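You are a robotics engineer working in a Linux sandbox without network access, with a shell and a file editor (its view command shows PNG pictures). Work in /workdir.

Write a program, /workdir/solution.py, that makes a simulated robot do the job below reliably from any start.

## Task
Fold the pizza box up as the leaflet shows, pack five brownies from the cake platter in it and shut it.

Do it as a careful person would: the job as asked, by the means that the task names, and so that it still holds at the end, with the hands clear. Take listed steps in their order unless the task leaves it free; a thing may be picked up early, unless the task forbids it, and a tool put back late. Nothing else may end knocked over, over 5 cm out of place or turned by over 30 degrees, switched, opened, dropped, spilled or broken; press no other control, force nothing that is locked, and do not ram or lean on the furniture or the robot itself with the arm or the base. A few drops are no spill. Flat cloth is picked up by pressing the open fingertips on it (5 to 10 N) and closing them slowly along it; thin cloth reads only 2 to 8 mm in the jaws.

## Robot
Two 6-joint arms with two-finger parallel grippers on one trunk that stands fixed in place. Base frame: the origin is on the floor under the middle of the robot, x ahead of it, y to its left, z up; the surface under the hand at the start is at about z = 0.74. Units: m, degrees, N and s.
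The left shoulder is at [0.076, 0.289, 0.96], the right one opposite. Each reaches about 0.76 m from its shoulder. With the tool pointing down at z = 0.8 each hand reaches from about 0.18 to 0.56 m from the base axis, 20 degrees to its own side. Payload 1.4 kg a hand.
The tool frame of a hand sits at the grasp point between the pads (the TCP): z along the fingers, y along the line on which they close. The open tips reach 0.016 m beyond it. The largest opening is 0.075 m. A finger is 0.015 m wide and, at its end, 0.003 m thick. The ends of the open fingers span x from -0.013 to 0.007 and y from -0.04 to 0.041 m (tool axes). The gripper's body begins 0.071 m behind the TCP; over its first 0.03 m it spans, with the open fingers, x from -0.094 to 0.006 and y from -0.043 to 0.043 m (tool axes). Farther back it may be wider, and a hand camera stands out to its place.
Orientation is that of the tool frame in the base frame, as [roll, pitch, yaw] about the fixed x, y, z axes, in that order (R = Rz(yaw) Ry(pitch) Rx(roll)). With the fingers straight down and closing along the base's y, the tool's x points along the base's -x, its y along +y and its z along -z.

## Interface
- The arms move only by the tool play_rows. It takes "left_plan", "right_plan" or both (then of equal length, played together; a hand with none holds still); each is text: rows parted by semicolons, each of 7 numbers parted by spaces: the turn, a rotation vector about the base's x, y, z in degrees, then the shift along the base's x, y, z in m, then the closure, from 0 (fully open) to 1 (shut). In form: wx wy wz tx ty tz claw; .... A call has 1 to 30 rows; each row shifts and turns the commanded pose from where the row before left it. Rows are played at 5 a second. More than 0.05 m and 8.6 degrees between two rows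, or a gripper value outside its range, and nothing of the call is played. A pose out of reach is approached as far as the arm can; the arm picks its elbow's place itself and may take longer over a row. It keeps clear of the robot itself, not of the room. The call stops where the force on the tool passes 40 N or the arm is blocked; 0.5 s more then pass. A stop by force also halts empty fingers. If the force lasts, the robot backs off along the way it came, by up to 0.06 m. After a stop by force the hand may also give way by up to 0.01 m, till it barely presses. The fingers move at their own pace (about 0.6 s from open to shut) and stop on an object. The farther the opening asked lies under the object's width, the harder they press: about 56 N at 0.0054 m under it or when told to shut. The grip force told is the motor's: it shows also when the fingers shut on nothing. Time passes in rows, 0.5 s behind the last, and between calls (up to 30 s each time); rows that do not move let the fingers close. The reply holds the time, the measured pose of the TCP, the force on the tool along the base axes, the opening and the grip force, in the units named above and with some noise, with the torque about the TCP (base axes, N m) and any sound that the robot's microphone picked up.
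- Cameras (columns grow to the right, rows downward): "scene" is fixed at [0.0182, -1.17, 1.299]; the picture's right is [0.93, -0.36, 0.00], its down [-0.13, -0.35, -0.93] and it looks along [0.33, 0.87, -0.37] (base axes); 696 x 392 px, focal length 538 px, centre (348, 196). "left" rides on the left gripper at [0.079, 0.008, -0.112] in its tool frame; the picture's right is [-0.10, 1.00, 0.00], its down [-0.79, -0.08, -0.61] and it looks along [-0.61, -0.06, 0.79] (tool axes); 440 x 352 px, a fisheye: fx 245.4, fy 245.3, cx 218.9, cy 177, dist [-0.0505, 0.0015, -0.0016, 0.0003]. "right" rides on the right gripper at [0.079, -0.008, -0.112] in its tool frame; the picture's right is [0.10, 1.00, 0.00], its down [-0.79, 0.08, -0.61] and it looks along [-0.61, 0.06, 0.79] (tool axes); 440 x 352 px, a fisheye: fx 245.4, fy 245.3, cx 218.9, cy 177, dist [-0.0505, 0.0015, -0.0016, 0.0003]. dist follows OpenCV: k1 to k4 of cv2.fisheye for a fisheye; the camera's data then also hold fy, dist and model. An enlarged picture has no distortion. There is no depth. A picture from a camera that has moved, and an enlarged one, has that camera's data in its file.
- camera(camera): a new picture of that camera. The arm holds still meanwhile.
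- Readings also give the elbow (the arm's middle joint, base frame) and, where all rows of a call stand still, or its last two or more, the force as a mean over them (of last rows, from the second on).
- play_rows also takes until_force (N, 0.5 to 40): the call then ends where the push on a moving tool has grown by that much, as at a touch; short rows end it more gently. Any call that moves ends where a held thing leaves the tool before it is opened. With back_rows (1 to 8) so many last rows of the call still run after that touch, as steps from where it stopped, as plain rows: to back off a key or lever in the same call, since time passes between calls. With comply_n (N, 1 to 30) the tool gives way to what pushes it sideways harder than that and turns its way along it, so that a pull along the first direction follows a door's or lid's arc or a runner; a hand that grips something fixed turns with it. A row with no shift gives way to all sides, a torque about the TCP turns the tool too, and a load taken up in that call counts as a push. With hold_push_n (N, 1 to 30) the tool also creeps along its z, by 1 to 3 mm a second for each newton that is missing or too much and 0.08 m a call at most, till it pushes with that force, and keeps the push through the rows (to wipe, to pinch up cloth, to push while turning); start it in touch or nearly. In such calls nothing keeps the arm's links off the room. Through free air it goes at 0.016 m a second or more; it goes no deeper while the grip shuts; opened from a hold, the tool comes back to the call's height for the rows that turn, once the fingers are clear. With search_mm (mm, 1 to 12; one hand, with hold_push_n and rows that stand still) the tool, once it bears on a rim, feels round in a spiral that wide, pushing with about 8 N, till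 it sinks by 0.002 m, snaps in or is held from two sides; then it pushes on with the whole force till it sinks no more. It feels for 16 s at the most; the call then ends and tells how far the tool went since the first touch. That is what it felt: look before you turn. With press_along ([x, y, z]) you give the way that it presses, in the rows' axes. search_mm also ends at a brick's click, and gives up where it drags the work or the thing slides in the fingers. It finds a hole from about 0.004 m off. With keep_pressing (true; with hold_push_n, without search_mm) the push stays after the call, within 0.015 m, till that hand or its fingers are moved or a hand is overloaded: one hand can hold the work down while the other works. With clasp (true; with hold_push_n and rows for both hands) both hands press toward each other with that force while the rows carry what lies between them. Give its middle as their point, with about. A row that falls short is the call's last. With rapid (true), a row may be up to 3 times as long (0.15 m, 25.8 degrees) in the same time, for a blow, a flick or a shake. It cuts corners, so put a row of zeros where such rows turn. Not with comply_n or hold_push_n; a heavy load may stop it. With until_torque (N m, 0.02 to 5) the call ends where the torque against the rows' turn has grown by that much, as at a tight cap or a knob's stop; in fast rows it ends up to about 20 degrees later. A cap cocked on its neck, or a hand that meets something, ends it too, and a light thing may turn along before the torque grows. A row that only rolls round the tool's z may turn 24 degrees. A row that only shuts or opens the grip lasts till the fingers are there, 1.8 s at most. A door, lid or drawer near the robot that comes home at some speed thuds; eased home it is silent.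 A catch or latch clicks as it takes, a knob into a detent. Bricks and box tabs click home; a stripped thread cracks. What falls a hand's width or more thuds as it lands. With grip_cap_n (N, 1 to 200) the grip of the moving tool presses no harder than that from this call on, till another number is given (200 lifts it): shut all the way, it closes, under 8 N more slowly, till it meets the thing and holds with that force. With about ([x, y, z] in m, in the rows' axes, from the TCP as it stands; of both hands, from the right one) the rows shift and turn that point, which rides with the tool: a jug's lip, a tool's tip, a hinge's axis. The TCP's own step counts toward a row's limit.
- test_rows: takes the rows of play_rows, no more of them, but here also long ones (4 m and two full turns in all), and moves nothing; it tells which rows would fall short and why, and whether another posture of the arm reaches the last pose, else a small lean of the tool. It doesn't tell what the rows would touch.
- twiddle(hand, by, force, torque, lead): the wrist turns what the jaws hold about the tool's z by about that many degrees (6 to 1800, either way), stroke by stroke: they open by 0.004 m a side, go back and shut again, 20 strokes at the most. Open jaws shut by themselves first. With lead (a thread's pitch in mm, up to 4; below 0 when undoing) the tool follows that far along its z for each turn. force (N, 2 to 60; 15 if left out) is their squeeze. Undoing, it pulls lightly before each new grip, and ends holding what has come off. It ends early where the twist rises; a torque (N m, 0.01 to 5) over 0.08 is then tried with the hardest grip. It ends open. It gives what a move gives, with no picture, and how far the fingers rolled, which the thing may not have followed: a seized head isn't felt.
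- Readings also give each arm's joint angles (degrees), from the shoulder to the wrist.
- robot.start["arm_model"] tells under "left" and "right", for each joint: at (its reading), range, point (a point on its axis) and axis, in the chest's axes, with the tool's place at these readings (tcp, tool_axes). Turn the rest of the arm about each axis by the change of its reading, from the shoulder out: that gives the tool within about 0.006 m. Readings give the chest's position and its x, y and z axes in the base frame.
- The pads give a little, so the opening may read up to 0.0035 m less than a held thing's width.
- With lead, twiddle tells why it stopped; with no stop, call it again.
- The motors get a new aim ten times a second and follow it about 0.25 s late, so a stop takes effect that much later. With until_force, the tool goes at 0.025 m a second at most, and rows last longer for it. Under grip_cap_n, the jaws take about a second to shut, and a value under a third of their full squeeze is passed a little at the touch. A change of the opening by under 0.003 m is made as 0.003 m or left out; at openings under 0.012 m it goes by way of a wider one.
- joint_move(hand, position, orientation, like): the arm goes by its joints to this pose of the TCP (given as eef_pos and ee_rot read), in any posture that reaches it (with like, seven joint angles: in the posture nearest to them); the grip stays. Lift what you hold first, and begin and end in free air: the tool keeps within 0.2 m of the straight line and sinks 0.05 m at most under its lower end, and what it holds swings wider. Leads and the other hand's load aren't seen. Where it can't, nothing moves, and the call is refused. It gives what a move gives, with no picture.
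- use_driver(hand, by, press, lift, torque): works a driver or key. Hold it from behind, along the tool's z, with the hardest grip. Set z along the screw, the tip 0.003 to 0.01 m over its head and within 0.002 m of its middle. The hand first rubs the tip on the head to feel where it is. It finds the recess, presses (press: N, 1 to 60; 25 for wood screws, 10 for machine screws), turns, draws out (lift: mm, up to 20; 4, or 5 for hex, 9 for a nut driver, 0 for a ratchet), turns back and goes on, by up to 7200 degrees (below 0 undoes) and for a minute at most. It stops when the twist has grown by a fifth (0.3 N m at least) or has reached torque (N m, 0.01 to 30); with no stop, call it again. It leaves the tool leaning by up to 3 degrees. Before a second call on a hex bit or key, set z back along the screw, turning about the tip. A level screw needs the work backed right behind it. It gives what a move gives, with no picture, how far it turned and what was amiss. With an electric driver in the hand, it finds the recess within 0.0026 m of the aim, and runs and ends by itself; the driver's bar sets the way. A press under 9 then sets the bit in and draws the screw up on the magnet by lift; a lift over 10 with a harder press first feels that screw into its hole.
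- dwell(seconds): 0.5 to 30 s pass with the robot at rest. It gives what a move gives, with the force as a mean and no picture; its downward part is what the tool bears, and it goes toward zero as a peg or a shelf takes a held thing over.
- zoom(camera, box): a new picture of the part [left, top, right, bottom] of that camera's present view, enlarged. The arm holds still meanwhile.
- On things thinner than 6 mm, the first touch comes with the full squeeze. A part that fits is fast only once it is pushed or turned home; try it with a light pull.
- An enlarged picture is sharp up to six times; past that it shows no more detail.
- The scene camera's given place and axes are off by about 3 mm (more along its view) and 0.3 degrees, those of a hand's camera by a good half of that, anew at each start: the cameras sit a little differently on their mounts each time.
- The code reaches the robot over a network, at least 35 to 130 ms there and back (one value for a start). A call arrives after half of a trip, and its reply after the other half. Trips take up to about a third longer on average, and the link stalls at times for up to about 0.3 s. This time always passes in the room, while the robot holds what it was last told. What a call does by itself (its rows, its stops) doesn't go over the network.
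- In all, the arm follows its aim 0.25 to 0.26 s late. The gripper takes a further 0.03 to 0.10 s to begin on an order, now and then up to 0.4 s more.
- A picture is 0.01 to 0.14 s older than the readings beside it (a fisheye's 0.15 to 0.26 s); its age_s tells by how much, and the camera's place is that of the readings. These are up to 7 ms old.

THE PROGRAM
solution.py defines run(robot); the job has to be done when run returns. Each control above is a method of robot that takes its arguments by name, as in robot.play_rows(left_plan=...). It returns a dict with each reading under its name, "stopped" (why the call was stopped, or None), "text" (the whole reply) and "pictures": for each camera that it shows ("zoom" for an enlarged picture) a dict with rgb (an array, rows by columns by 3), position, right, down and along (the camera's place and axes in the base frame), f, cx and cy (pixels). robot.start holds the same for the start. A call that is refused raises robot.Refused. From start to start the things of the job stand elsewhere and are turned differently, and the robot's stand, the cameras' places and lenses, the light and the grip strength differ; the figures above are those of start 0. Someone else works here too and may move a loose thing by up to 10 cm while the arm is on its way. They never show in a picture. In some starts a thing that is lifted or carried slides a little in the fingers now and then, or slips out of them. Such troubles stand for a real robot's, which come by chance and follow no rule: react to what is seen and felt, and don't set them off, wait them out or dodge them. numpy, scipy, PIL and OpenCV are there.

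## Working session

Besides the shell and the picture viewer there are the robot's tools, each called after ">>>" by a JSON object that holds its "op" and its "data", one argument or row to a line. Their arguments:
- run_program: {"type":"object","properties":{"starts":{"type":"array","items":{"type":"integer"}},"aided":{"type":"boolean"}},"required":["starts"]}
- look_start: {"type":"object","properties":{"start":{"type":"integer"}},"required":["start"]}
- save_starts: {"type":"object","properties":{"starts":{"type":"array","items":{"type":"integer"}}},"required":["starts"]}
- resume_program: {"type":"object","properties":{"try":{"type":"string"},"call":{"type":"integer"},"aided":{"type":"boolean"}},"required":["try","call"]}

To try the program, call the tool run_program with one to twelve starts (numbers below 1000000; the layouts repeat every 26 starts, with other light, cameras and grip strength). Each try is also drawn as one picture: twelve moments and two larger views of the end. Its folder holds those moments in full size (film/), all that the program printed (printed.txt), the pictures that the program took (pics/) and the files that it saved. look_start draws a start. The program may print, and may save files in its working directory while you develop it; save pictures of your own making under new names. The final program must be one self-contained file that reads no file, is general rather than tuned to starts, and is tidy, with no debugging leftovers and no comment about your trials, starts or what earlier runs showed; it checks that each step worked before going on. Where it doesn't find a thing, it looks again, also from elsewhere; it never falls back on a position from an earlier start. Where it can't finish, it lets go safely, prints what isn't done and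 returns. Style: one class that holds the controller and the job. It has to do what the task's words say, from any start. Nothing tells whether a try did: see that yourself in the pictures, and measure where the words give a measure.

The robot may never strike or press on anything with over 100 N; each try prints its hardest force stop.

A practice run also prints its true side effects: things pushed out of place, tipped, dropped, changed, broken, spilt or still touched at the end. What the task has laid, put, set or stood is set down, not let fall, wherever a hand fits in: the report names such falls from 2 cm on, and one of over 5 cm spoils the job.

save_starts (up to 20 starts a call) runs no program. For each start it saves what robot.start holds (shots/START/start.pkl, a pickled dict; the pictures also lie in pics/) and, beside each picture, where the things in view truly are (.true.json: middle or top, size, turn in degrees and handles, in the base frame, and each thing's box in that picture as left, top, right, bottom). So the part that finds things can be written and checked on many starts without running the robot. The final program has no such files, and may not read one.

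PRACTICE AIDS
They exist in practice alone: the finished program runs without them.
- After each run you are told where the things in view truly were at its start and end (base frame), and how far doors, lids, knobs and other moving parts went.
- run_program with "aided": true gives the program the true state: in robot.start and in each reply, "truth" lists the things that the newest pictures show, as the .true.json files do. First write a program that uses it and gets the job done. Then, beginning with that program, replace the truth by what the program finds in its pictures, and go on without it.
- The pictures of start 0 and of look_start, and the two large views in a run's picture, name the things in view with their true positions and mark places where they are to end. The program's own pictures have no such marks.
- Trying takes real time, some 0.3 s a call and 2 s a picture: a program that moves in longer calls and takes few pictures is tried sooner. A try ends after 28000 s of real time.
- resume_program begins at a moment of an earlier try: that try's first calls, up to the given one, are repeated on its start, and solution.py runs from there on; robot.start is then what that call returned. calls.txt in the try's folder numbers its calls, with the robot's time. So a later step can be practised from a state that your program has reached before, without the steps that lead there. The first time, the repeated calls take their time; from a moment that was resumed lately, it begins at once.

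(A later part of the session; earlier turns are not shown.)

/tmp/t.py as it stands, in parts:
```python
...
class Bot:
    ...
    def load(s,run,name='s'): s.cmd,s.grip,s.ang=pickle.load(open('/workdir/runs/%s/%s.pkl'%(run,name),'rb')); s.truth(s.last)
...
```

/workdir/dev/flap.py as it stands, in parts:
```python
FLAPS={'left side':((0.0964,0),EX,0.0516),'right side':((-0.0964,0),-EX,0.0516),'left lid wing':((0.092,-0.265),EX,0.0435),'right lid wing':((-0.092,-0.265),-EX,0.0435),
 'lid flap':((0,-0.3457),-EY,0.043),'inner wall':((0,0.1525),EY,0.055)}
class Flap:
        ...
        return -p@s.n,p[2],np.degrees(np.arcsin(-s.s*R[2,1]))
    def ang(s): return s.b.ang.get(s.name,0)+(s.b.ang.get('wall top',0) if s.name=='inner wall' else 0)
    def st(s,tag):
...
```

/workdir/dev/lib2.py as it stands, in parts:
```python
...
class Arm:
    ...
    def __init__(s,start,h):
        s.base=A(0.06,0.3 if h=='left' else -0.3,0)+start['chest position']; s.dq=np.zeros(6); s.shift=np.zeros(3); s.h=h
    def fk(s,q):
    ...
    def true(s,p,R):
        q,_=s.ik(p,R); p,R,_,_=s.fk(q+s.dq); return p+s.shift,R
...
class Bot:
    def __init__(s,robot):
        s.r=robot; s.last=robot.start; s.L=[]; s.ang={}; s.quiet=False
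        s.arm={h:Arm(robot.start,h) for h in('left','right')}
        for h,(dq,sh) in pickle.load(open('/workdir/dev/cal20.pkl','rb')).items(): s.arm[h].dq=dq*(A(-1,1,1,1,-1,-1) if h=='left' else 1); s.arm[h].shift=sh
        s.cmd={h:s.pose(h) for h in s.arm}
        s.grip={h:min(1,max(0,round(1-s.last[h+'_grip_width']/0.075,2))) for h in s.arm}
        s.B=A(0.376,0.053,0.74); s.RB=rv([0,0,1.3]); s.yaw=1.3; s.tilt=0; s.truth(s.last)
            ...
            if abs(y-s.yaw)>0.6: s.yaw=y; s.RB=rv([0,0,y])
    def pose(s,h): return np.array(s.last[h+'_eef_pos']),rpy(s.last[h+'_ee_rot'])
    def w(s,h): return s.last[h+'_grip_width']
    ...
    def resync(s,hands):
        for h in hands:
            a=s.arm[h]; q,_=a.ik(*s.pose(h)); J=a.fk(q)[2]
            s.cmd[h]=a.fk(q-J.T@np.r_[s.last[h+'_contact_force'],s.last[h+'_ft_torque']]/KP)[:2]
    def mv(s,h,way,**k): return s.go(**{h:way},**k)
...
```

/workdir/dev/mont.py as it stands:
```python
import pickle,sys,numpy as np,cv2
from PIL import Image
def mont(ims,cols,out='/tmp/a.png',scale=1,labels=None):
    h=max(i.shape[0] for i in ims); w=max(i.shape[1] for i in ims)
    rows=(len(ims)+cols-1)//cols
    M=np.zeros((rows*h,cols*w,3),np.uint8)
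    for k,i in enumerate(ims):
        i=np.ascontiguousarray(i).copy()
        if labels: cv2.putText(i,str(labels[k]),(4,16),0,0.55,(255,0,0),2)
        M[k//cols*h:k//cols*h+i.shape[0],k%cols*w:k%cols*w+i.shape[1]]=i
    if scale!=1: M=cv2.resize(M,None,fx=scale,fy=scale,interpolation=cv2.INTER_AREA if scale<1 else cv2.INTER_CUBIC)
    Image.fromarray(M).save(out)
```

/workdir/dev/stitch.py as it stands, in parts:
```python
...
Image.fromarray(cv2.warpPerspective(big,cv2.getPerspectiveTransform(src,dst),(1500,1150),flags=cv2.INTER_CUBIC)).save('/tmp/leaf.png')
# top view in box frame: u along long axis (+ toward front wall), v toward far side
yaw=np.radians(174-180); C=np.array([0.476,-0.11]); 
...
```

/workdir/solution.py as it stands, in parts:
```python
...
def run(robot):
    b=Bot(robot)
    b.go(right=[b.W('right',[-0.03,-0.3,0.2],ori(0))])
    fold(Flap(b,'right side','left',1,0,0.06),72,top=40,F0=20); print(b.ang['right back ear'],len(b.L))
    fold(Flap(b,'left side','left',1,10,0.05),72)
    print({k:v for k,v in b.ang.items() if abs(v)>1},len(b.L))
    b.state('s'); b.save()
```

View /tmp/a.png

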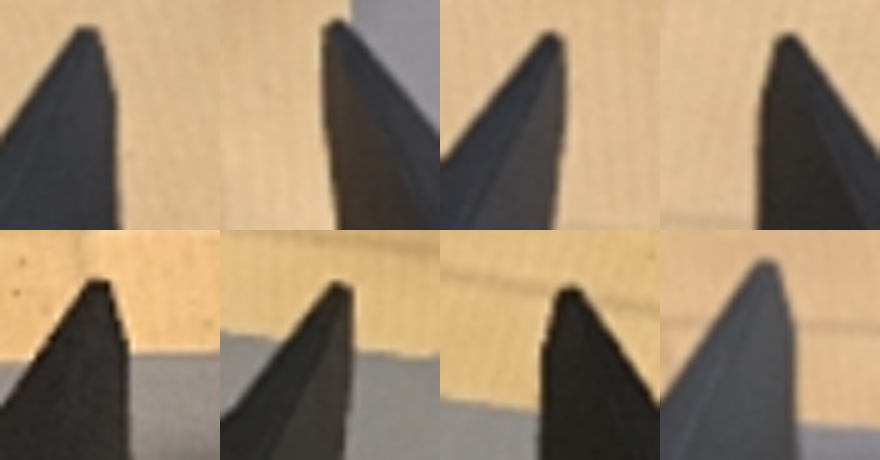

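```bash
cd /workdir; python dev/cal2.py | cut -c1-260
```

```text
20 left 0 28 tip [1.7 3.4 2.4] rot [0.5 0.6 0.4] dq [-0.7  0.1  0.5 -1.1 -0.4 -2.3] mnt [-2.1 -1.4  1.4] [0.8 0.1 0.1] base [-3.4  1.8 -0.9] [ 0.1 -0.   0.3] 
20 left 1 28 tip [1.9 3.4 2.4] rot [0.5 0.5 0.4] dq [-0.7  0.1 -0.3 -1.3 -0.3 -2.3] mnt [-2.4 -1.4  1.4] [0.9 0.2 0.1] base [-3.1  1.6  0.6] [ 0.1 -0.1  0.3] [ 0  0  2 -4  5 -6]
20 left 3 28 tip [2.  3.6 2.3] rot [0.4 0.5 0.4] dq [-0.8 -0.4 -0.8 -0.8 -0.3 -2.4] mnt [-2.4 -1.3  1.1] [1.  0.2 0.1] base [-3.3  1.5 -2. ] [ 0.1 -0.1  0.3] [ 0  0  2  4 -1 -5  0  0  0 -6  2 -8 -2  0  1  0  0 -1]
20 right 0 29 tip [1.2 1.1 0.9] rot [0.2 0.5 0.2] dq [ 0.8 -0.4  1.5 -6.1 -0.2 -0.1] mnt [ 2.   0.9 -3. ] [-0.1 -0.2 -0. ] base [-11.   -5.8   4.8] [-0.2 -0.1 -0.9] 
20 right 1 29 tip [1.5 1.2 0.5] rot [0.2 0.2 0.2] dq [ 0.5 -3.1  2.5 -5.1 -0.4 -0.2] mnt [ 2.7  1.6 -0.9] [ 0.1 -0.2 -0.1] base [-7.5 -3.8  0.5] [-0.2 -0.2 -0.6] [ 0  2 -2  8  8  1]
20 right 3 29 tip [1.5 0.9 0.6] rot [0.2 0.2 0.1] dq [ 0.5 -3.1  2.6 -5.3 -0.4 -0.2] mnt [ 2.8  1.7 -0.8] [ 0.1 -0.2 -0.1] base [-7.5 -3.8  0.8] [-0.2 -0.1 -0.6] [ 0  2 -2  9  0  2  0 -1  1  0  1  3 -2  0  0  1 -1  0]
46 left 0 30 tip [1.3 1.5 1. ] rot [0.1 0.3 0.2] dq [-0.6  0.2  0.2 -0.5 -0.9 -2. ] mnt [-0.6 -1.1  0.1] [-0.  -0.2  0.1] base [-1.2  0.5 -0.6] [-0.1 -0.   0.1] 
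46 left 1 30 tip [1.4 1.4 1. ] rot [0.1 0.2 0.2] dq [-0.6 -0.4  0.5 -0.3 -0.9 -2. ] mnt [-0.5 -1.2  0.6] [-0.  -0.1  0.1] base [-0.5 -0.1 -2. ] [-0.1 -0.1  0.1] [ 0  0 -1  4  3 11]
46 left 3 30 tip [1.4 1.2 0.9] rot [0.1 0.2 0.1] dq [-0.6 -0.4  0.3 -0.4 -1.  -2. ] mnt [-1.  -1.   0.6] [-0.  -0.1  0.1] base [-0.8  0.  -1.9] [-0.1 -0.1  0.2] [ 0  0  0  1  2  2  0  0  0  4  0  3 -2  0  0  0 -1  0]
46 right 0 30 tip [0.8 0.7 0.6] rot [0.1 0.3 0.1] dq [ 0.7 -0.2  0.6 -5.4 -0.3 -0.4] mnt [-2.2  1.8  1.3] [ 0.1  0.1 -0.1] base [-11.7  -6.2   3.7] [-0.1  0.  -0.9] 
46 right 1 30 tip [0.9 0.7 0.3] rot [0.1 0.2 0.1] dq [ 0.7 -1.6  0.6 -4.8 -0.3 -0.3] mnt [-1.7  1.7  2.4] [ 0.1  0.1 -0.1] base [-10.4  -5.7   1.3] [-0.1 -0.1 -0.8] [ 0  1 -1  7  6  8]
46 right 3 30 tip [0.9 0.4 0.4] rot [0.1 0.2 0.1] dq [ 0.7 -1.3  0.7 -4.8 -0.4 -0.3] mnt [-1.7  1.7  2.2] [ 0.2  0.1 -0.1] base [-10.7  -5.9   1.4] [-0.1 -0.1 -0.8] [ 0  1 -1  4  0  2  0  0  0  2  2  3 -1  0  0  0  0  0]
72 left 0 30 tip [1.3 1.8 1.2] rot [0.3 0.4 0.2] dq [-0.8  0.1  0.8 -0.8 -1.2 -1.9] mnt [-4.6 -1.8  1.2] [-0.2  0.   0.1] base [0.9 0.1 0.9] [-0.   0.  -0.2] 
72 left 1 30 tip [1.2 1.7 1.2] rot [0.3 0.4 0.2] dq [-0.9 -1.3  1.  -0.7 -1.3 -2. ] mnt [-4.6 -1.8  2.3] [-0.1  0.1  0.1] base [ 2.1 -1.1 -0.2] [ 0.  -0.1 -0.1] [0 1 0 4 6 1]
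72 left 3 30 tip [1.1 1.5 1. ] rot [0.2 0.4 0.2] dq [-0.9 -1.2  0.7 -0.8 -1.3 -2. ] mnt [-4.3 -2.   1.8] [-0.1  0.1  0.1] base [ 2.2 -1.2 -0.1] [ 0.  -0.1 -0.1] [ 0  1  0  2 -7  0  0  0  0  1  4  0 -2  0  0  0  0  0]
72 right 0 28 tip [1.4 1.  1.1] rot [0.2 0.5 0.2] dq [ 0.9 -0.3  0.9 -5.6 -0.1 -0.5] mnt [-1.3 -0.6  0.4] [-0.2  0.   0. ] base [-11.6  -4.6   4.5] [-0.1  0.  -1.3] 
72 right 1 28 tip [1.5 1.  0.7] rot [0.2 0.4 0.2] dq [ 0.8 -2.3  1.9 -5.  -0.2 -0.4] mnt [-1.  -0.5  1.5] [-0.1 -0.   0. ] base [-9.5 -3.5  1.1] [-0.1 -0.1 -1.1] [ 0  1 -2  8  5  6]
72 right 3 28 tip [1.4 0.8 0.7] rot [0.1 0.4 0.1] dq [ 0.7 -2.1  1.6 -4.9 -0.2 -0.5] mnt [-1.1 -0.6  1.4] [-0.1 -0.   0. ] base [-9.7 -3.6  1.1] [-0.1 -0.1 -1.1] [ 0  1 -2  8 -1  1  0 -1  0  0  2  2 -2  0  0  0  0  0]
```

```bash
cd /workdir; python - <<'E'
import sys,glob; sys.path.insert(0,'dev')
from mont import *
ims=[];lab=[]
for d in ('021','022','023','024','026'):
    L=[e for e in pickle.load(open(glob.glob('runs/%s_*/L.pkl'%d)[0],'rb')) if 'pic' in e]
    print(d,[(e['cam'],round(e['ang'].get('left side',0))) for e in L])
    for e in L:
        if e['cam']!='scene': ims.append(e['pic']['rgb']); lab.append('%s %d'%(d,e['ang'].get('left side',0)))
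mont(ims[:6],3,labels=lab)
E
```

```text
021 [('left', 59)]
022 []
023 []Traceback (most recent call last):
  File "<stdin>", line 5, in <module>
IndexError: list index out of range
```

View /tmp/a.png

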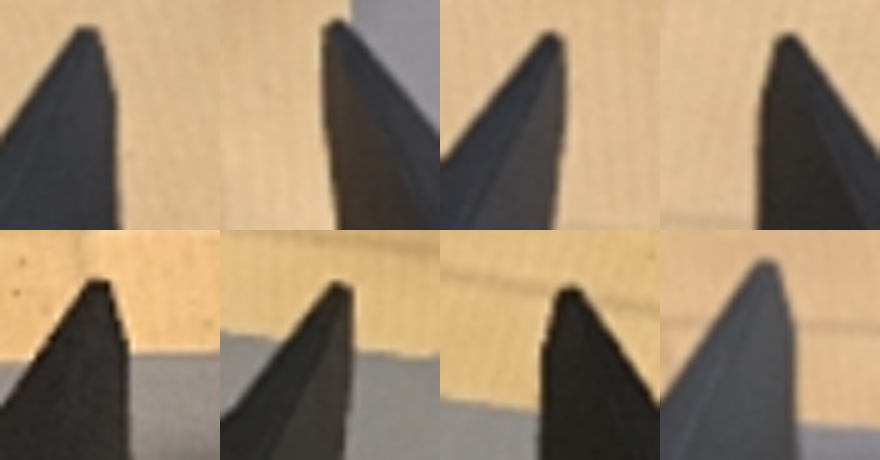

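```bash
mkdir -p /workdir/src; cd /workdir; cat > src/a_head.py <<'E'
"""Fold a pizza box from its flat blank, pack five brownies in it and shut it.

Frames: "base" is the robot's frame. The "box" frame sits on the table under the middle of the box's floor,
with X across the box (away from the robot), Y toward its front wall and Z up. Lengths are in m, forces in N,
angles in degrees except in the arm's joints and in the estimator's state, which are in radians.
"""
import re
from collections import namedtuple

import cv2
import numpy as np
from scipy.ndimage import map_coordinates
from scipy.spatial.transform import Rotation

HANDS = ('left', 'right')
X, Y, Z = np.eye(3)
TABLE = 0.74
CARD = 0.003
OPEN = 0.075


# ---------------------------------------------------------------- rotations

def vec(*values):
    return np.array(values, float)


def spin(rotvec):
    """Rotation matrix of a rotation vector in radians."""
    angle = np.linalg.norm(rotvec)
    if angle < 1e-12:
        return np.eye(3)
    x, y, z = np.asarray(rotvec) / angle
    cross = np.array([[0, -z, y], [z, 0, -x], [-y, x, 0]])
    return np.eye(3) + np.sin(angle) * cross + (1 - np.cos(angle)) * cross @ cross


def turn(axis, degrees):
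    return spin(np.radians(degrees) * np.asarray(axis))


def rotvec_of(matrix):
    return Rotation.from_matrix(matrix).as_rotvec()


def cos(degrees):
    return np.cos(np.radians(degrees))


def sin(degrees):
    return np.sin(np.radians(degrees))


def attitude(yaw=0, pitch=0, roll=0):
    """Tool pointing down. At yaw 0 it closes along Y, with its camera toward -X; pitch swings the tips to +X."""
    return turn(Z, yaw) @ turn(Y, -pitch) @ turn(X, roll) @ np.diag([-1.0, 1.0, -1.0])


# ---------------------------------------------------------------- the arms

UPPER_ARM, FOREARM, WRIST, ELBOW_BEND = 0.264, 0.25224, 0.074, np.radians(13.76)
WRIST_TO_TCP = vec(0.044, 0, 0.1663)
JOINT_RANGE = np.radians([[-148, 148], [-88, 118], [2, 175], [-88, 88], [-88, 88], [-118, 118]])
STIFFNESS = vec(80, 80, 80, 10, 10, 10)                    # of the motors, N m / rad
FLEX = 0.07                                                # of the links, as a share of the motors' give
FRICTION_LAG = np.radians([0.2, 0.65, 0.55, 0.35, 0.45, 0.4])


def forward(root, q):
    """TCP position and orientation, Jacobian, and the joints' torque from the arm's weight."""
    swing = spin(q[0] * Z)
    outward, across = swing[:, 0], swing[:, 1]
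    shoulder = root + 0.02 * outward
    elbow = shoulder + UPPER_ARM * (np.sin(q[1]) * outward + np.cos(q[1]) * Z)
    slope = q[1] + q[2] - ELBOW_BEND
    wrist = elbow + FOREARM * (np.sin(slope) * outward + np.cos(slope) * Z)
    link = swing @ spin((q[1] + q[2] + q[3]) * Y)
    centre = wrist + WRIST * link[:, 2]
    tool = link @ spin(q[4] * X) @ spin(q[5] * Z)
    tcp = centre + tool @ WRIST_TO_TCP
    points = np.array([root, shoulder, elbow, wrist, centre, centre])
    axes = np.array([Z, across, across, across, link[:, 0], tool[:, 2]])
    jacobian = np.r_[np.cross(axes, tcp - points).T, axes.T]
    masses = vec(0, 1.5, 1.0, 0.45, 0.4, 0.8)
    middles = np.array([root, (shoulder + elbow) / 2, (elbow + wrist) / 2, centre, centre, (centre + tcp) / 2])
    borne = np.cumsum(masses[::-1])[::-1]
    moments = np.cumsum((masses[:, None] * middles)[::-1], 0)[::-1] - borne[:, None] * points
    return tcp, tool, jacobian, (np.cross(moments, -9.8 * Z) * axes).sum(1)


def inverse(root, tcp, tool):
    """Joint angles for a TCP pose, and how many m of reach are to spare."""
    centre = tcp - tool @ WRIST_TO_TCP - root
    swing = np.arctan2(centre[1], centre[0])
    local = spin(-swing * Z) @ tool
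    pitch = np.arctan2(local[0, 2], local[2, 2]) % (2 * np.pi)
    out = np.hypot(centre[0], centre[1]) - 0.02 - WRIST * np.sin(pitch)
    up = centre[2] - WRIST * np.cos(pitch)
    bend = np.arccos(np.clip((out ** 2 + up ** 2 - UPPER_ARM ** 2 - FOREARM ** 2) / (2 * UPPER_ARM * FOREARM), -1, 1))
    shoulder = np.arctan2(out, up) - np.arctan2(FOREARM * np.sin(bend), UPPER_ARM + FOREARM * np.cos(bend))
    elbow = bend + ELBOW_BEND
    q = vec(swing, shoulder, elbow, pitch - shoulder - elbow,
            -np.arcsin(np.clip(local[1, 2], -1, 1)), np.arctan2(local[1, 0], local[1, 1]))
    return q, UPPER_ARM + FOREARM - np.hypot(out, up)


# ---------------------------------------------------------------- the blank

Panel = namedtuple('Panel', 'parent hinge outward outline')


def make_panels():
    """The blank's panels as it lies flat, parents before their children."""
    def both(*half):
        return list(half) + [(-x, y) for x, y in half[::-1]]

    panels = {
        'floor': (None, (0, 0), (0, 1), both((0.0964, 0.1015), (0.0964, -0.1015))),
        'front wall': ('floor', (0, 0.1015), (0, 1), both((0.098, 0.1525), (0.098, 0.1015))),
        'wall top': ('front wall', (0, 0.1525), (0, 1), both((0.094, 0.1593), (0.094, 0.1525))),
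        'inner wall': ('wall top', (0, 0.1593), (0, 1), both(
            (0.035, 0.2075), (0.037, 0.2105), (0.07, 0.2105), (0.072, 0.2075), (0.094, 0.2075), (0.094, 0.1593))),
        'back wall': ('floor', (0, -0.1015), (0, -1), both((0.097, -0.1015), (0.097, -0.1525))),
        'lid': ('back wall', (0, -0.1525), (0, -1), both((0.0935, -0.1525), (0.0935, -0.3457))),
        'flap': ('lid', (0, -0.3457), (0, -1), both((0.088, -0.3457), (0.076, -0.3887))),
    }
    for side, k in (('far', 1), ('near', -1)):
        for name, parent, hinge, outward, outline in (
                ('side', 'floor', (0.0964, 0), (1, 0),
                 [(0.0964, 0.099), (0.148, 0.099), (0.148, -0.099), (0.0964, -0.099)]),
                ('front ear', side + ' side', (0.123, 0.098), (0, 1),
                 [(0.0995, 0.098), (0.0995, 0.1597), (0.136, 0.1597), (0.146, 0.14), (0.146, 0.098)]),
                ('back ear', side + ' side', (0.123, -0.098), (0, -1),
                 [(0.0995, -0.098), (0.0995, -0.157), (0.136, -0.157), (0.146, -0.137), (0.146, -0.098)]),
                ('wing', 'lid', (0.092, -0.265), (1, 0),
                 [(0.092, -0.159), (0.101, -0.1605), (0.109, -0.1655), (0.118, -0.1745), (0.1275, -0.1885),
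                  (0.1355, -0.205), (0.1355, -0.322), (0.092, -0.34)])):
            panels[side + ' ' + name] = (parent, (k * hinge[0], hinge[1]), (k * outward[0], outward[1]),
                                         [(k * x, y) for x, y in outline])
    return {name: Panel(parent, vec(*hinge, 0), vec(*outward, 0), np.c_[outline, np.zeros(len(outline))])
            for name, (parent, hinge, outward, outline) in panels.items()}


def make_rim(spacing=0.005):
    """Points along all the panels' edges: panel number, place, direction along and out of the edge."""
    rim = []
    for number, panel in enumerate(PANELS.values()):
        corners = panel.outline
        sense = np.sign(np.cross(corners, np.roll(corners, -1, 0)).sum())
        for a, b in zip(corners, np.roll(corners, -1, 0)):
            length = np.linalg.norm(b - a)
            count, along = int(length / spacing), (b - a) / length
            rim += [(number, a + (b - a) * (i + 0.5) / count, along, sense * np.cross(along, Z)) for i in range(count)]
    return [np.array(column) for column in zip(*rim)]


def make_stencils():
    """Each panel's shape on a grid of 1 mm, with the flat blank's origin at (400, 400)."""
    stencils = np.zeros((len(PANELS), 800, 800), np.uint8)
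    for stencil, panel in zip(stencils, PANELS.values()):
        cv2.fillPoly(stencil, [np.round(panel.outline[:, :2] * 1000 + 400).astype(np.int32)], 1)
    return stencils.astype(bool)


def hangs_on(name, hinge):
    return name is not None and (name == hinge or hangs_on(PANELS[name].parent, hinge))


PANELS = make_panels()
NAMES = list(PANELS)
HINGES = NAMES[1:]
MOVED_BY = np.array([[hangs_on(name, hinge) for hinge in HINGES] for name in NAMES])
RIM_PANEL, RIM_POINT, RIM_ALONG, RIM_OUT = make_rim()
STENCILS = make_stencils()


def fold_blank(angles):
    """Rotation and shift that take each panel from the flat blank into the box frame, for hinge angles in rad."""
    turns, shifts = [np.eye(3)], [CARD / 2 * Z]
    for name, angle in zip(HINGES, angles):
        panel = PANELS[name]
        parent = NAMES.index(panel.parent)
        local = spin(angle * np.cross(panel.outward, Z))
        turns.append(turns[parent] @ local)
        shifts.append(shifts[parent] + turns[parent] @ (panel.hinge - local @ panel.hinge))
    return np.array(turns), np.array(shifts)


def cast(shape, origin, rays):
    """How far along each ray the first panel is met, in units of the ray's length; inf where there is none."""
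    nearest = np.full(len(rays), np.inf)
    for stencil, rotation, shift in zip(STENCILS, *shape):
        start, way = (origin - shift) @ rotation, rays @ rotation
        reach = -start[2] / np.where(np.abs(way[:, 2]) < 1e-9, 1e-9, way[:, 2])
        cell = np.clip((start[:2] + reach[:, None] * way[:, :2]) * 1000 + 400.5, 0, 799).astype(int)
        nearest = np.where(stencil[cell[:, 1], cell[:, 0]] & (reach > 0), np.minimum(nearest, reach), nearest)
    return nearest


def outline_from(shape, eye):
    """The edge points that are seen from eye: panel number, place, direction along the edge, and whether the
    surroundings rather than more card lie behind them."""
    turns, shifts = shape[0][RIM_PANEL], shape[1][RIM_PANEL]
    point, along, out = (np.einsum('nij,nj->ni', turns, v) for v in (RIM_POINT, RIM_ALONG, RIM_OUT))
    point, normal = point + shifts, turns[:, :, 2]
    aside = np.cross(along, point - eye)
    aside *= (np.where((aside * out).sum(1) < 0, -1, 1) / np.linalg.norm(aside, axis=1))[:, None]
    distance = np.linalg.norm(point - eye, axis=1)
    margin = (0.001 + distance * 0.012)[:, None] * aside
    outside, inside = (cast(shape, eye, point + k * margin - eye) for k in (1, -1))
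    gap = 0.012 / distance
    seen = (outside > 1 + gap) & (inside > 1 - gap) & np.isfinite(inside)
    point = point + CARD / 2 * np.sign((aside * normal).sum(1))[:, None] * normal
    return RIM_PANEL[seen], point[seen], aside[seen], along[seen], np.isinf(outside[seen])


# ---------------------------------------------------------------- pictures

def project(picture, points):
    """Pixels of points that are given in the axes of a fisheye camera."""
    radius = np.hypot(points[..., 0], points[..., 1]) + 1e-12
    angle = np.arctan2(radius, points[..., 2])
    scale = angle * np.polyval([*picture['dist'][::-1], 1], angle ** 2) / radius
    return np.stack([picture['f'] * points[..., 0] * scale + picture['cx'],
                     picture['fy'] * points[..., 1] * scale + picture['cy']], -1)


def sample(image, pixels):
    return map_coordinates(image, [pixels[..., 1], pixels[..., 0]], order=1, cval=0)


def colour_planes(rgb):
    """Red minus blue, the same as a share of both, and brightness."""
    smooth = cv2.GaussianBlur(rgb.astype(np.float32), (0, 0), 0.7)
    red, blue = smooth[..., 0], smooth[..., 2]
    return red - blue, (red - blue) / (red + blue + 8), smooth.max(2)


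def find_edges(planes, pixels, normals, reach):
    """Look along each normal for the step from card to its surroundings: offset, found, and open to view."""
    steps = np.arange(-reach - 3, reach + 3.01, 0.5)
    lines = pixels[:, None] + steps[:, None] * normals[:, None]
    tint, warmth, light = (sample(plane, lines) for plane in planes)
    drop = tint[:, 4:-8] - tint[:, 8:-4]
    valid = (warmth[:, :-12] > 0.14) & (warmth[:, 12:] < 0.12) & (light[:, 12:] > DARK)
    best = (drop * valid * (1 - 0.3 * np.abs(steps[6:-6]) / reach)).argmax(1)
    rows, inner = np.arange(len(best)), np.clip(best, 1, drop.shape[1] - 2)
    before, peak, after = (drop[rows, inner + k] for k in (-1, 0, 1))
    offset = steps[inner + 6] + 0.5 * np.clip(0.5 * (before - after) / np.minimum(before - 2 * peak + after, -1e-3), -1, 1)
    middle = len(steps) // 2
    clear = (light[:, middle + 6] > DARK) & ((light[:, middle - 6] > DARK) | (warmth[:, middle - 6] > 0.14))
    return offset, valid[rows, inner] & (peak > 10) & (best == inner), clear


def find_fingertip(light, pixel):
    """Apex of the dark finger that ends near pixel, or None where the ground behind it is too dim."""
    left, top = np.round(pixel).astype(int) - 14
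    window = cv2.resize(light[top:top + 32, left:left + 28], None, fx=4, fy=4, interpolation=cv2.INTER_CUBIC)
    ground, finger = np.percentile(window[:16], 20), np.percentile(window[-16:], 10)
    if ground < finger + 60:
        return None
    labels = cv2.connectedComponents((window < (ground + finger) / 2).astype(np.uint8))[1]
    rows, columns = np.nonzero(labels == np.bincount(labels[-1][labels[-1] > 0]).argmax())
    if rows.min() < 12:
        return None
    return vec(left + (columns[rows < rows.min() + 4].mean() + 0.5) / 4 - 0.5, top + rows.min() / 4 - 0.5)


DARK = 75

# The estimator's state. Per arm: joint offsets, sag per N m, shift of its root, shift and turn of its camera.
ARM = {'left': slice(0, 21), 'right': slice(21, 42)}
ARM_SPREAD = np.r_[np.radians([2, 2, 2, 4, 3, 3]), 0, 0.002, 0.002, 0.008, 0.008, 0.004, [0.006] * 3, [0.002] * 3, [0.004] * 3]
BOX = slice(42, 45)                 # x, y and yaw of the box frame
FOLDS = slice(45, 59)               # the hinges' angles
WOBBLE = slice(59, 65)              # what the arm's model misses in a single picture
WOBBLE_SPREAD = np.r_[[0.001] * 3, [0.004] * 3]
E
cat > src/b_see.py <<'E'


class GiveUp(Exception):
    """The job cannot be carried on."""


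Way = namedtuple('Way', 'tcp tool width wrench')


class PizzaBoxJob:
    """Estimates where the box and the hands truly are, moves the soft arms, and does the job."""

    def __init__(self, robot):
        self.robot, self.reading = robot, robot.start
        self.root = {hand: vec(0.06, y, 0) + robot.start['chest position'] for hand, y in zip(HANDS, (0.3, -0.3))}
        self.state = np.zeros(WOBBLE.stop)
        self.state[BOX] = 0.4, 0, 0
        self.spread = np.diag(np.r_[ARM_SPREAD, ARM_SPREAD, 0.2, 0.2, 0.5, [0.003] * len(HINGES), WOBBLE_SPREAD] ** 2)
        self.lag = {hand: np.zeros(6) for hand in HANDS}
        self.aim, self.command, self.joints = {}, {}, {}
        for hand in HANDS:
            self.rebase(hand, self.width(hand))

    # ------------------------------------------------------------ where things are

    def width(self, hand):
        return self.reading[hand + '_grip_width']

    def read_pose(self, hand):
        return (np.array(self.reading[hand + '_eef_pos']),
                Rotation.from_euler('xyz', self.reading[hand + '_ee_rot'], degrees=True).as_matrix())

    def true_pose(self, hand, state=None, loaded=False):
        """The TCP's pose in the base frame, with the arm's errors taken out of the reading."""
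        errors = (self.state if state is None else state)[ARM[hand]]
        q = inverse(self.root[hand], *self.read_pose(hand))[0]
        jacobian, weight = forward(self.root[hand], q)[2:]
        q = q + errors[:6] + errors[6:12] * weight
        if loaded:
            q = q + FLEX * jacobian.T @ np.r_[self.reading[hand + '_contact_force'], self.reading[hand + '_ft_torque']] / STIFFNESS
        return forward(self.root[hand] + errors[12:15], q)[:2]

    def box_frame(self, state=None):
        x, y, yaw = (self.state if state is None else state)[BOX]
        return vec(x, y, TABLE), spin(yaw * Z)

    def in_box(self, hand, tip):
        """Where a point of the tool is in the box frame, and the tool's orientation there."""
        tcp, tool = self.true_pose(hand, loaded=True)
        origin, axes = self.box_frame()
        return (tcp + tool @ tip - origin) @ axes, axes.T @ tool

    def angle(self, hinge):
        return np.degrees(self.state[FOLDS][HINGES.index(hinge)])

    def doubt(self, hinge):
        index = FOLDS.start + HINGES.index(hinge)
        return np.degrees(np.sqrt(self.spread[index, index]))

    def reset(self, index, value, spread):
        """Put a fresh guess in the place of a part of the state."""
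        index = np.atleast_1d(np.arange(len(self.state))[index])
        self.state[index] = value
        self.spread[index, :] = self.spread[:, index] = 0
        self.spread[index, index] = np.square(spread)

    def expect(self, hinge, degrees, spread):
        self.reset(FOLDS.start + HINGES.index(hinge), np.radians(degrees), np.radians(spread))

    def disturb(self, shift=0.006, degrees=2):
        """The box has been touched and may have slid by about so much."""
        self.spread[BOX, BOX] += np.diag(vec(shift, shift, np.radians(degrees)) ** 2)

    def mount(self, hand, picture, state):
        """The camera's place and axes in the tool frame."""
        tcp, tool = self.read_pose(hand)
        errors = state[ARM[hand]]
        axes = tool.T @ np.stack([picture['right'], picture['down'], picture['along']], 1)
        return (picture['position'] - tcp) @ tool + errors[15:18], spin(errors[18:21]) @ axes

    def eye(self, hand, picture, state):
        """The camera's place and axes in the base frame."""
        tcp, tool = self.true_pose(hand, state, loaded=np.any(self.aim[hand].wrench))
        place, axes = self.mount(hand, picture, state)
        return tcp + tool @ place + state[WOBBLE][:3], spin(state[WOBBLE][3:]) @ tool @ axes

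    def eye_in_box(self, hand, picture, state):
        place, axes = self.eye(hand, picture, state)
        origin, box = self.box_frame(state)
        return (place - origin) @ box, box.T @ axes

    def slopes(self, function, state, hand):
        """Derivatives of a function of the state, by the entries that bear on this hand's camera."""
        value = function(state)
        result = np.zeros((len(value), len(state)))
        for index in np.r_[ARM[hand], BOX, WOBBLE]:
            nudged = state.copy()
            nudged[index] += 1e-5
            result[:, index] = (function(nudged) - value) / 1e-5
        return result

    def solve(self, state, slopes, misses, weights):
        """One step of the iterated Kalman filter: the state and spread that explain the misses at state."""
        information = slopes.T @ (slopes * weights[:, None])
        spread = np.linalg.solve(np.eye(len(state)) + self.spread @ information, self.spread)
        step = spread @ (slopes.T @ (weights * (misses + slopes @ (state - self.state))))
        return self.state + step, (spread + spread.T) / 2

    def learn_fingertips(self, hand, picture):
        """Calibrate the camera's mount on the two fingertips. Tells whether both were seen."""
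        tips = np.array([[0.0058, side * (self.width(hand) / 2 + 0.002), 0.016] for side in (-1, 1)])

        def pixels(state):
            place, axes = self.mount(hand, picture, state)
            return project(picture, (tips - place) @ axes).ravel()

        light = picture['rgb'].max(2).astype(np.float32)
        found = [find_fingertip(light, pixel) for pixel in pixels(self.state).reshape(2, 2)]
        if any(pixel is None for pixel in found) or np.abs(np.ravel(found) - pixels(self.state)).max() > 11:
            return False
        self.state, self.spread = self.solve(self.state, self.slopes(pixels, self.state, hand),
                                             np.ravel(found) - pixels(self.state), np.full(4, 1 / 0.5 ** 2))
        return True

    def fit(self, hand, picture, state, reaches):
        """Fit the box's outline to a picture, from a first guess: state, spread, share and count of matches."""
        planes = colour_planes(picture['rgb'])
        spread = self.spread
        for reach in reaches:
            place, axes = self.eye_in_box(hand, picture, state)
            shape = fold_blank(state[FOLDS])
            panel, point, aside, along, bare = outline_from(shape, place)
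            panel, point, aside, along = panel[bare], point[bare], aside[bare], along[bare]
            pixel = project(picture, (point - place) @ axes)
            gradient = np.stack([project(picture, (point + 1e-5 * e - place) @ axes) - pixel for e in np.eye(3)], -1) / 1e-5
            normal = np.einsum('nij,nj->ni', gradient, along)[:, ::-1] * [-1, 1]
            normal *= (np.sign(np.einsum('ni,nij,nj->n', normal, gradient, aside)) / np.linalg.norm(normal, axis=1))[:, None]
            offset, found, clear = find_edges(planes, pixel, normal, reach)
            if found.sum() < 12:
                return state, spread, 0, 0
            pull = np.einsum('ni,nij->nj', normal, gradient)[found]
            panel, point, offset = panel[found], point[found], offset[found]

            def pose(trial):
                moved, turned = self.eye_in_box(hand, picture, trial)
                return np.r_[moved, rotvec_of(turned @ axes.T)]

            slopes = -np.c_[pull, np.cross(point - place, pull)] @ self.slopes(pose, state, hand)
            for number, hinge in enumerate(HINGES):
                rotation, shift = shape[0][number + 1], shape[1][number + 1]
                swing = np.cross(rotation @ np.cross(PANELS[hinge].outward, Z), point - rotation @ PANELS[hinge].hinge - shift)
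                slopes[:, FOLDS.start + number] = (pull * swing).sum(1) * MOVED_BY[panel, number]
            better = state
            for _ in range(3):
                left = offset - slopes @ (better - state)
                weights = 1 / (1 + (left / (reach / 4)) ** 2) / max(1.2, reach / 2) ** 2
                better, spread = self.solve(state, slopes, offset, weights)
            state = better
        matches = np.sum(np.abs(left) < 1.5)
        return state, spread, matches / max(np.sum(clear | found), 1), matches

    def from_above(self, hand, picture, height, corner, size, pitch):
        """The picture as laid on a level plane: rows run along the base's x and columns along its y."""
        place, axes = self.eye(hand, picture, self.state)
        rows, columns = np.indices(size)
        points = np.stack([corner[0] + rows * pitch, corner[1] + columns * pitch, np.full(size, TABLE + height)], -1)
        pixels = project(picture, (points - place) @ axes).astype(np.float32)
        return cv2.remap(picture['rgb'], pixels[..., 0], pixels[..., 1], cv2.INTER_LINEAR)

    def search(self, hand, picture):
        """Guesses of the state, with the box wherever on the table its shape matches the picture best."""
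        pitch, corner, half = 0.005, vec(-0.3, -0.85), 90
        _, warmth, light = colour_planes(self.from_above(hand, picture, CARD, corner, (280, 340), pitch))
        evidence = np.where(warmth > 0.13, 1, np.where(light > DARK, -1, 0)).astype(np.float32)
        eye = self.eye_in_box(hand, picture, self.state)[0]
        grid = np.stack([*(np.indices((2 * half + 1,) * 2) - half) * pitch, np.zeros((2 * half + 1,) * 2)], -1)
        shadow = np.isfinite(cast(fold_blank(self.state[FOLDS]), eye, grid.reshape(-1, 3) - eye))
        shadow = shadow.reshape(grid.shape[:2]).astype(np.float32)
        template = 2 * shadow - cv2.dilate(shadow, np.ones((9, 9)))
        guesses = []
        for yaw in range(-60, 61, 4):
            turned = cv2.warpAffine(template, cv2.getRotationMatrix2D((half, half), yaw, 1), template.shape)
            _, score, _, (column, row) = cv2.minMaxLoc(cv2.matchTemplate(evidence, turned, cv2.TM_CCORR))
            guesses.append((score, *(corner + (vec(row, column) + half) * pitch), np.radians(yaw)))
        return max(guesses)[1:]

    def scan(self, hand, picture, state, hinge):
        """The state with this hinge at the angle whose silhouette agrees best with the picture."""
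        _, warmth, light = colour_planes(picture['rgb'])
        place, axes = self.eye_in_box(hand, picture, state)
        index, moved = FOLDS.start + HINGES.index(hinge), MOVED_BY[RIM_PANEL, HINGES.index(hinge)]
        trials = np.repeat(state[None], 41, 0)
        trials[:, index] = np.maximum(self.state[index] + np.radians(self.doubt(hinge)) * np.linspace(-3, 3, 41), 0)
        shapes = [fold_blank(trial[FOLDS]) for trial in trials]
        owner, inset = RIM_PANEL[moved][::2], (RIM_POINT - 0.002 * RIM_OUT)[moved][::2]
        rays = np.concatenate([np.einsum('nij,nj->ni', turns[owner], inset) + shifts[owner] for turns, shifts in shapes]) - place
        pixels = project(picture, rays @ axes)
        evidence = np.where(sample(warmth, pixels) > 0.13, 1, np.where(sample(light, pixels) > DARK, -1, 0))
        scores = vec(*(evidence @ np.isfinite(cast(shape, place, rays)) for shape in shapes))
        return trials[np.argmax(scores - np.linspace(-3, 3, 41) ** 2)]

    def observe(self, hand, picture):
        """Update the estimate from a picture. Tells whether the box was found in it."""
        self.reset(WOBBLE, 0, WOBBLE_SPREAD)
        kept = self.state.copy(), self.spread.copy()
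        for anew in (False, True):
            if anew:
                self.reset(BOX, self.search(hand, picture), vec(0.03, 0.03, 0.1))
            state = self.fit(hand, picture, self.state.copy(), (28, 20, 12, 7) if anew else (14, 8, 5))[0]
            for hinge in HINGES:
                if self.doubt(hinge) > 5:
                    state = self.scan(hand, picture, state, hinge)
            state, spread, share, matches = self.fit(hand, picture, state, (7, 4, 3, 3))
            self.match = share, matches, anew
            if share > 0.6 and matches > 40:
                self.state, self.spread = state, spread
                return True
        self.state, self.spread = kept
        return False
E
cat > src/c_move.py <<'E'

    def rebase(self, hand, width):
        self.aim[hand] = Way(*self.true_pose(hand), width, np.zeros(6))
E
cat src/a_head.py src/b_see.py src/c_move.py > /tmp/job.py; cat > /tmp/t.py <<'E'
import sys,pickle,glob,time; sys.path.insert(0,'/tmp')
from job import *
np.set_printoptions(precision=1,suppress=True,linewidth=200)
class F: pass
import json
for n in range(26):
    f=F(); f.start=pickle.load(open('shots/%d/start.pkl'%n,'rb')); J=PizzaBoxJob(f); o=''
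    T=[t for g in glob.glob('shots/%d/pics/*.true.json'%n)+glob.glob('shots/%d/*.true.json'%n) for t in (lambda j: j if isinstance(j,list) else j.get('things',[]))(json.load(open(g))) if t.get('name')=='pizza box']
    for h in HANDS:
        p=f.start['pictures'][h]; t=time.time(); a=J.learn_fingertips(h,p); ok=J.observe(h,p); o+=' %s %d %d %.2f %d %d %s %.1fs|'%(h[0],a,ok,*J.match,J.state[BOX]*[1e3,1e3,57.3],time.time()-t)
    print(n,o,T and (T[0]['centre'][:2],T[0]['yaw']))
E
python /tmp/t.py
```

```text
0  l 1 1 0.95 229 0 [439.7 -41.2   4.4] 0.2s| r 1 1 0.99 300 0 [436.5 -43.5   3.4] 0.2s| ([0.428, -0.04], -177.0)
1  l 1 1 0.88 172 1 [323.5 -19.2  -4. ] 0.4s| r 1 1 0.97 268 0 [318.  -21.6  -4.7] 0.2s| ([0.325, -0.022], 175.0)
2  l 1 1 0.93 309 1 [370.1 -20.1  -8. ] 0.6s| r 0 1 0.99 195 0 [366.6 -24.7  -7.8] 0.2s| ([0.351, -0.021], 173.0)
3  l 0 1 0.91 210 1 [379.2 -92.8 -17.1] 0.5s| r 1 1 0.93 257 0 [383.2 -91.8 -15.4] 0.2s| ([0.379, -0.087], 165.0)
4  l 1 1 0.98 272 1 [482.6 166.1  -6.8] 0.5s| r 0 1 0.97 112 0 [487.2 174.5  -4.3] 0.2s| ([0.474, 0.182], 177.0)
5  l 1 1 0.87 219 0 [412.6 -18.2  -0.8] 0.2s| r 1 1 0.97 283 0 [421.4  -8.3   1.3] 0.2s| ([0.426, -0.003], -179.0)
6  l 1 1 0.92 105 1 [284.3 -72.8  12.4] 0.5s| r 1 1 0.98 243 0 [277.8 -96.   12.6] 0.2s| ([0.28, -0.1], -169.0)
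7  l 1 1 0.84 265 1 [449.5 147.3   0.3] 0.5s| r 1 1 0.98 261 0 [451.3 150.5   0.9] 0.3s| ([0.446, 0.147], 180.0)
8  l 1 1 0.68 160 1 [294.  -96.3  -9.1] 0.5s| r 1 1 0.92 231 0 [290.3 -93.2  -9.2] 0.2s| ([0.287, -0.085], 171.0)
9  l 1 1 0.91 284 1 [343.5  51.5  -4.5] 0.5s| r 1 1 0.98 305 0 [367.2  58.    1.8] 0.2s| ([0.357, 0.06], -178.0)
10  l 1 1 0.91 206 1 [445.2   9.6   7.2] 0.5s| r 1 1 0.99 281 0 [451.5  13.7   8. ] 0.2s| ([0.449, 0.012], -172.0)
11  l 1 1 0.96 287 1 [397.3 -62.1 -14.4] 0.5s| r 1 1 0.97 255 0 [396.8 -62.3 -14.2] 0.2s| ([0.392, -0.055], 168.0)
12  l 0 1 0.81 130 1 [397.8  70.9   8.1] 0.5s| r 1 0 0.42 136 1 [397.8  70.9   8.1] 0.5s| ([0.377, 0.054], -174.0)
13  l 1 1 0.85 186 1 [ 472.  -122.9   -6.7] 0.5s| r 1 1 0.97 277 0 [ 476.5 -115.8   -6.1] 0.2s| ([0.476, -0.11], 174.0)
14  l 1 1 0.94 235 1 [ 347.3 -104.2  -13.4] 0.5s| r 1 1 0.94 236 0 [ 343.6 -105.1  -14. ] 0.2s| ([0.338, -0.104], 168.0)
15  l 1 1 0.98 289 1 [392.2  96.1 -23.6] 0.6s| r 0 1 0.95 199 0 [397.5 102.5 -22.1] 0.2s| ([0.395, 0.103], 157.0)
16  l 1 1 0.96 240 1 [378.2  25.5  15.7] 0.8s| r 1 1 0.99 298 0 [374.9  22.5  14.6] 0.3s| ([0.37, 0.018], -167.0)
17  l 1 1 0.91 238 1 [400.8 -62.9  10.4] 0.8s| r 1 1 0.98 302 0 [405.2 -63.1  10.8] 0.2s| ([0.391, -0.064], -167.0)
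18  l 1 1 0.82 221 0 [406.2  32.4  -6.7] 0.2s| r 1 1 0.95 274 0 [405.1  28.6  -7.8] 0.2s| ([0.406, 0.026], 170.0)
19  l 1 1 0.97 238 1 [337.5 -83.8  -2.4] 0.7s| r 1 1 0.95 244 0 [331.9 -83.1  -4.8] 0.3s| ([0.327, -0.082], 174.0)
20  l 1 1 0.96 290 0 [382.4  51.8   2.3] 0.3s| r 0 1 0.96 171 0 [385.8  55.    2.9] 0.3s| ([0.376, 0.053], -179.0)
21  l 1 1 0.82 228 1 [436.6 -44.4  -2. ] 0.8s| r 1 1 0.84 270 0 [447.1 -33.5   0.4] 0.3s| ([0.449, -0.026], -179.0)
22  l 1 1 0.93 269 1 [318.9  42.2  -8.2] 0.9s| r 0 1 0.95 183 1 [272.4  54.1  -3.6] 0.9s| ([0.32, 0.05], 170.0)
23  l 1 1 0.91 246 1 [465.6  46.9  -1.9] 0.8s| r 1 1 0.89 274 0 [456.   41.9  -3.4] 0.3s| ([0.452, 0.036], 173.0)
24  l 1 1 0.85 272 0 [455.2 -21.4 -15.9] 0.3s| r 1 1 0.91 290 0 [450.8 -26.4 -17. ] 0.3s| ([0.446, -0.017], 164.0)
25  l 1 1 0.97 70 1 [ 446.8 -183.9   11.2] 0.8s| r 1 1 0.96 279 0 [ 452.7 -186.5   11.8] 0.3s| ([0.44, -0.189], -170.0)
```

```bash
cd /workdir; cat > /tmp/t.py <<'E'
import sys,pickle,glob,time; sys.path.insert(0,'/tmp')
from job import *
np.set_printoptions(precision=1,suppress=True,linewidth=200)
class F: pass
for d in sorted(glob.glob('runs/018_*')):
    f=F(); f.start=pickle.load(open('runs/018_start20/start.pkl','rb')); J=PizzaBoxJob(f)
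    L=[e for e in pickle.load(open(d+'/L.pkl','rb')) if 'pic' in e]; E={'left':[],'right':[]}; done=set(); M=[]
    for i,e in enumerate(L):
        h=e['cam']; J.reading=e['r']; p=e['pic']
        if h not in done and J.learn_fingertips(h,p): done.add(h); m0=J.state[ARM[h]][15:18]*1e3; print(h,'tips',m0)
        if i==0: J.reset(BOX,J.search(h,p),vec(0.03,0.03,0.1))
        t0=J.in_box(h,vec(0,0,0.016))[0]; ok=J.observe(h,p)
        c,a=J.eye_in_box(h,p,J.state); m,ma=J.mount(h,p,J.state); t1=c+a@ma.T@(vec(0,0,0.016)-m); E[h].append((t1-t0)*1e3); M.append((*J.match,ok))
    for h in HANDS: e=np.array(E[h]); print(d[-2:],h,np.linalg.norm(e,axis=1).round().astype(int),'rms',np.sqrt((e[6:]**2).mean(0)),'mount',J.state[ARM[h]][15:18]*1e3,np.degrees(J.state[ARM[h]][18:21]),'dq',np.degrees(J.state[ARM[h]][:6]))
    M=np.array(M); print(' box',J.state[BOX]*[1e3,1e3,57.3],'share min',np.sort(M[:,0])[:5]*100,'anew',M[:,2].sum(),'ok',M[:,3].sum(),len(M),'folds',np.degrees(J.state[FOLDS]).max())
E
python /tmp/t.py
```

```text
left tips [ 1.1 -0.1  2.4]
right tips [-2.6  0.3 -4. ]
20 left [3 0 4 3 8 2 2 1 2 2 1 1 2 2 1 2 2 2 1 1 2 1 0 1 2 2 1 1 1 2] rms [1.  0.9 0.8] mount [ 1.2 -0.2  2.2] [-0.1  0.1  0.2] dq [ 2.4 -0.4  0.2 -0.4  0.9  2.2]
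20 right [12  2  7  3  5  0  0  1  1  2  2  2  2  2  2  1  2  0  2  1  1  1  2  1  1  1  1  2  1  2] rms [0.8 0.9 0.6] mount [ 0.3 -0.3 -8.2] [-0.1 -0.3 -0. ] dq [ 1.2 -1.   0.7 -5.4 -0.1 -0.3]
 box [384.9  62.1   2.6] share min [76.5 78.8 83.7 84.5 85. ] anew 0.0 ok 60.0 60 folds 0.18296594215291978
left tips [ 3.3 -0.4 -2.2]
right tips [ 0.7 -0.2 -2.2]
46 left [11  1  3  1  2  1  2  1  2  2  2  1  1  1  2  2  2  2  1  1  2  2  1  1  2  3  1  1  3  2] rms [1.1 1.1 0.7] mount [ 2.4 -0.2  0.1] [-0.  -0.2  0.4] dq [ 1.8 -0.4  0.2 -0.1  1.   1.7]
46 right [7 0 2 1 3 2 4 1 1 0 3 1 1 1 2 1 1 1 0 2 1 1 1 1 1 1 1 0 1 0] rms [1.1 0.5 0.7] mount [-1.1 -0.2  0.6] [-0.1  0.  -0.1] dq [ 0.9 -1.3  0.7 -5.4 -0.1 -0.2]
 box [382.7  59.3   2.3] share min [75.1 75.2 80.1 80.6 81.6] anew 0.0 ok 60.0 60 folds 0.15878010495781553
left tips [ 0.4  0.1 -2.4]
right tips [-0.2 -0.2 -0. ]
72 left [11  2  5  3  2  1  2  1  2  1  1  2  1  1  2  2  3  1  2  1  1  1  1  2  1  1  2  2  1  1] rms [1.2 0.9 0.7] mount [-2.7  0.1  3.1] [ 0.1 -0.1  0.1] dq [ 1.6  0.1 -0.5  0.1  0.9  2. ]
72 right [7 2 2 0 2 1 2 1 2 2 2 1 2 2 2 1 1 1 0 1 2 2 1 2 1 1 1 1 2 1] rms [0.9 0.9 0.6] mount [-0.7 -0.4  0.7] [-0.1  0.   0. ] dq [ 0.8 -1.3  0.6 -5.  -0.1 -0.1]
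 box [384.8  57.7   2.2] share min [72.2 77.9 81.1 86.1 86.7] anew 0.0 ok 60.0 60 folds 0.13613322596771937
```

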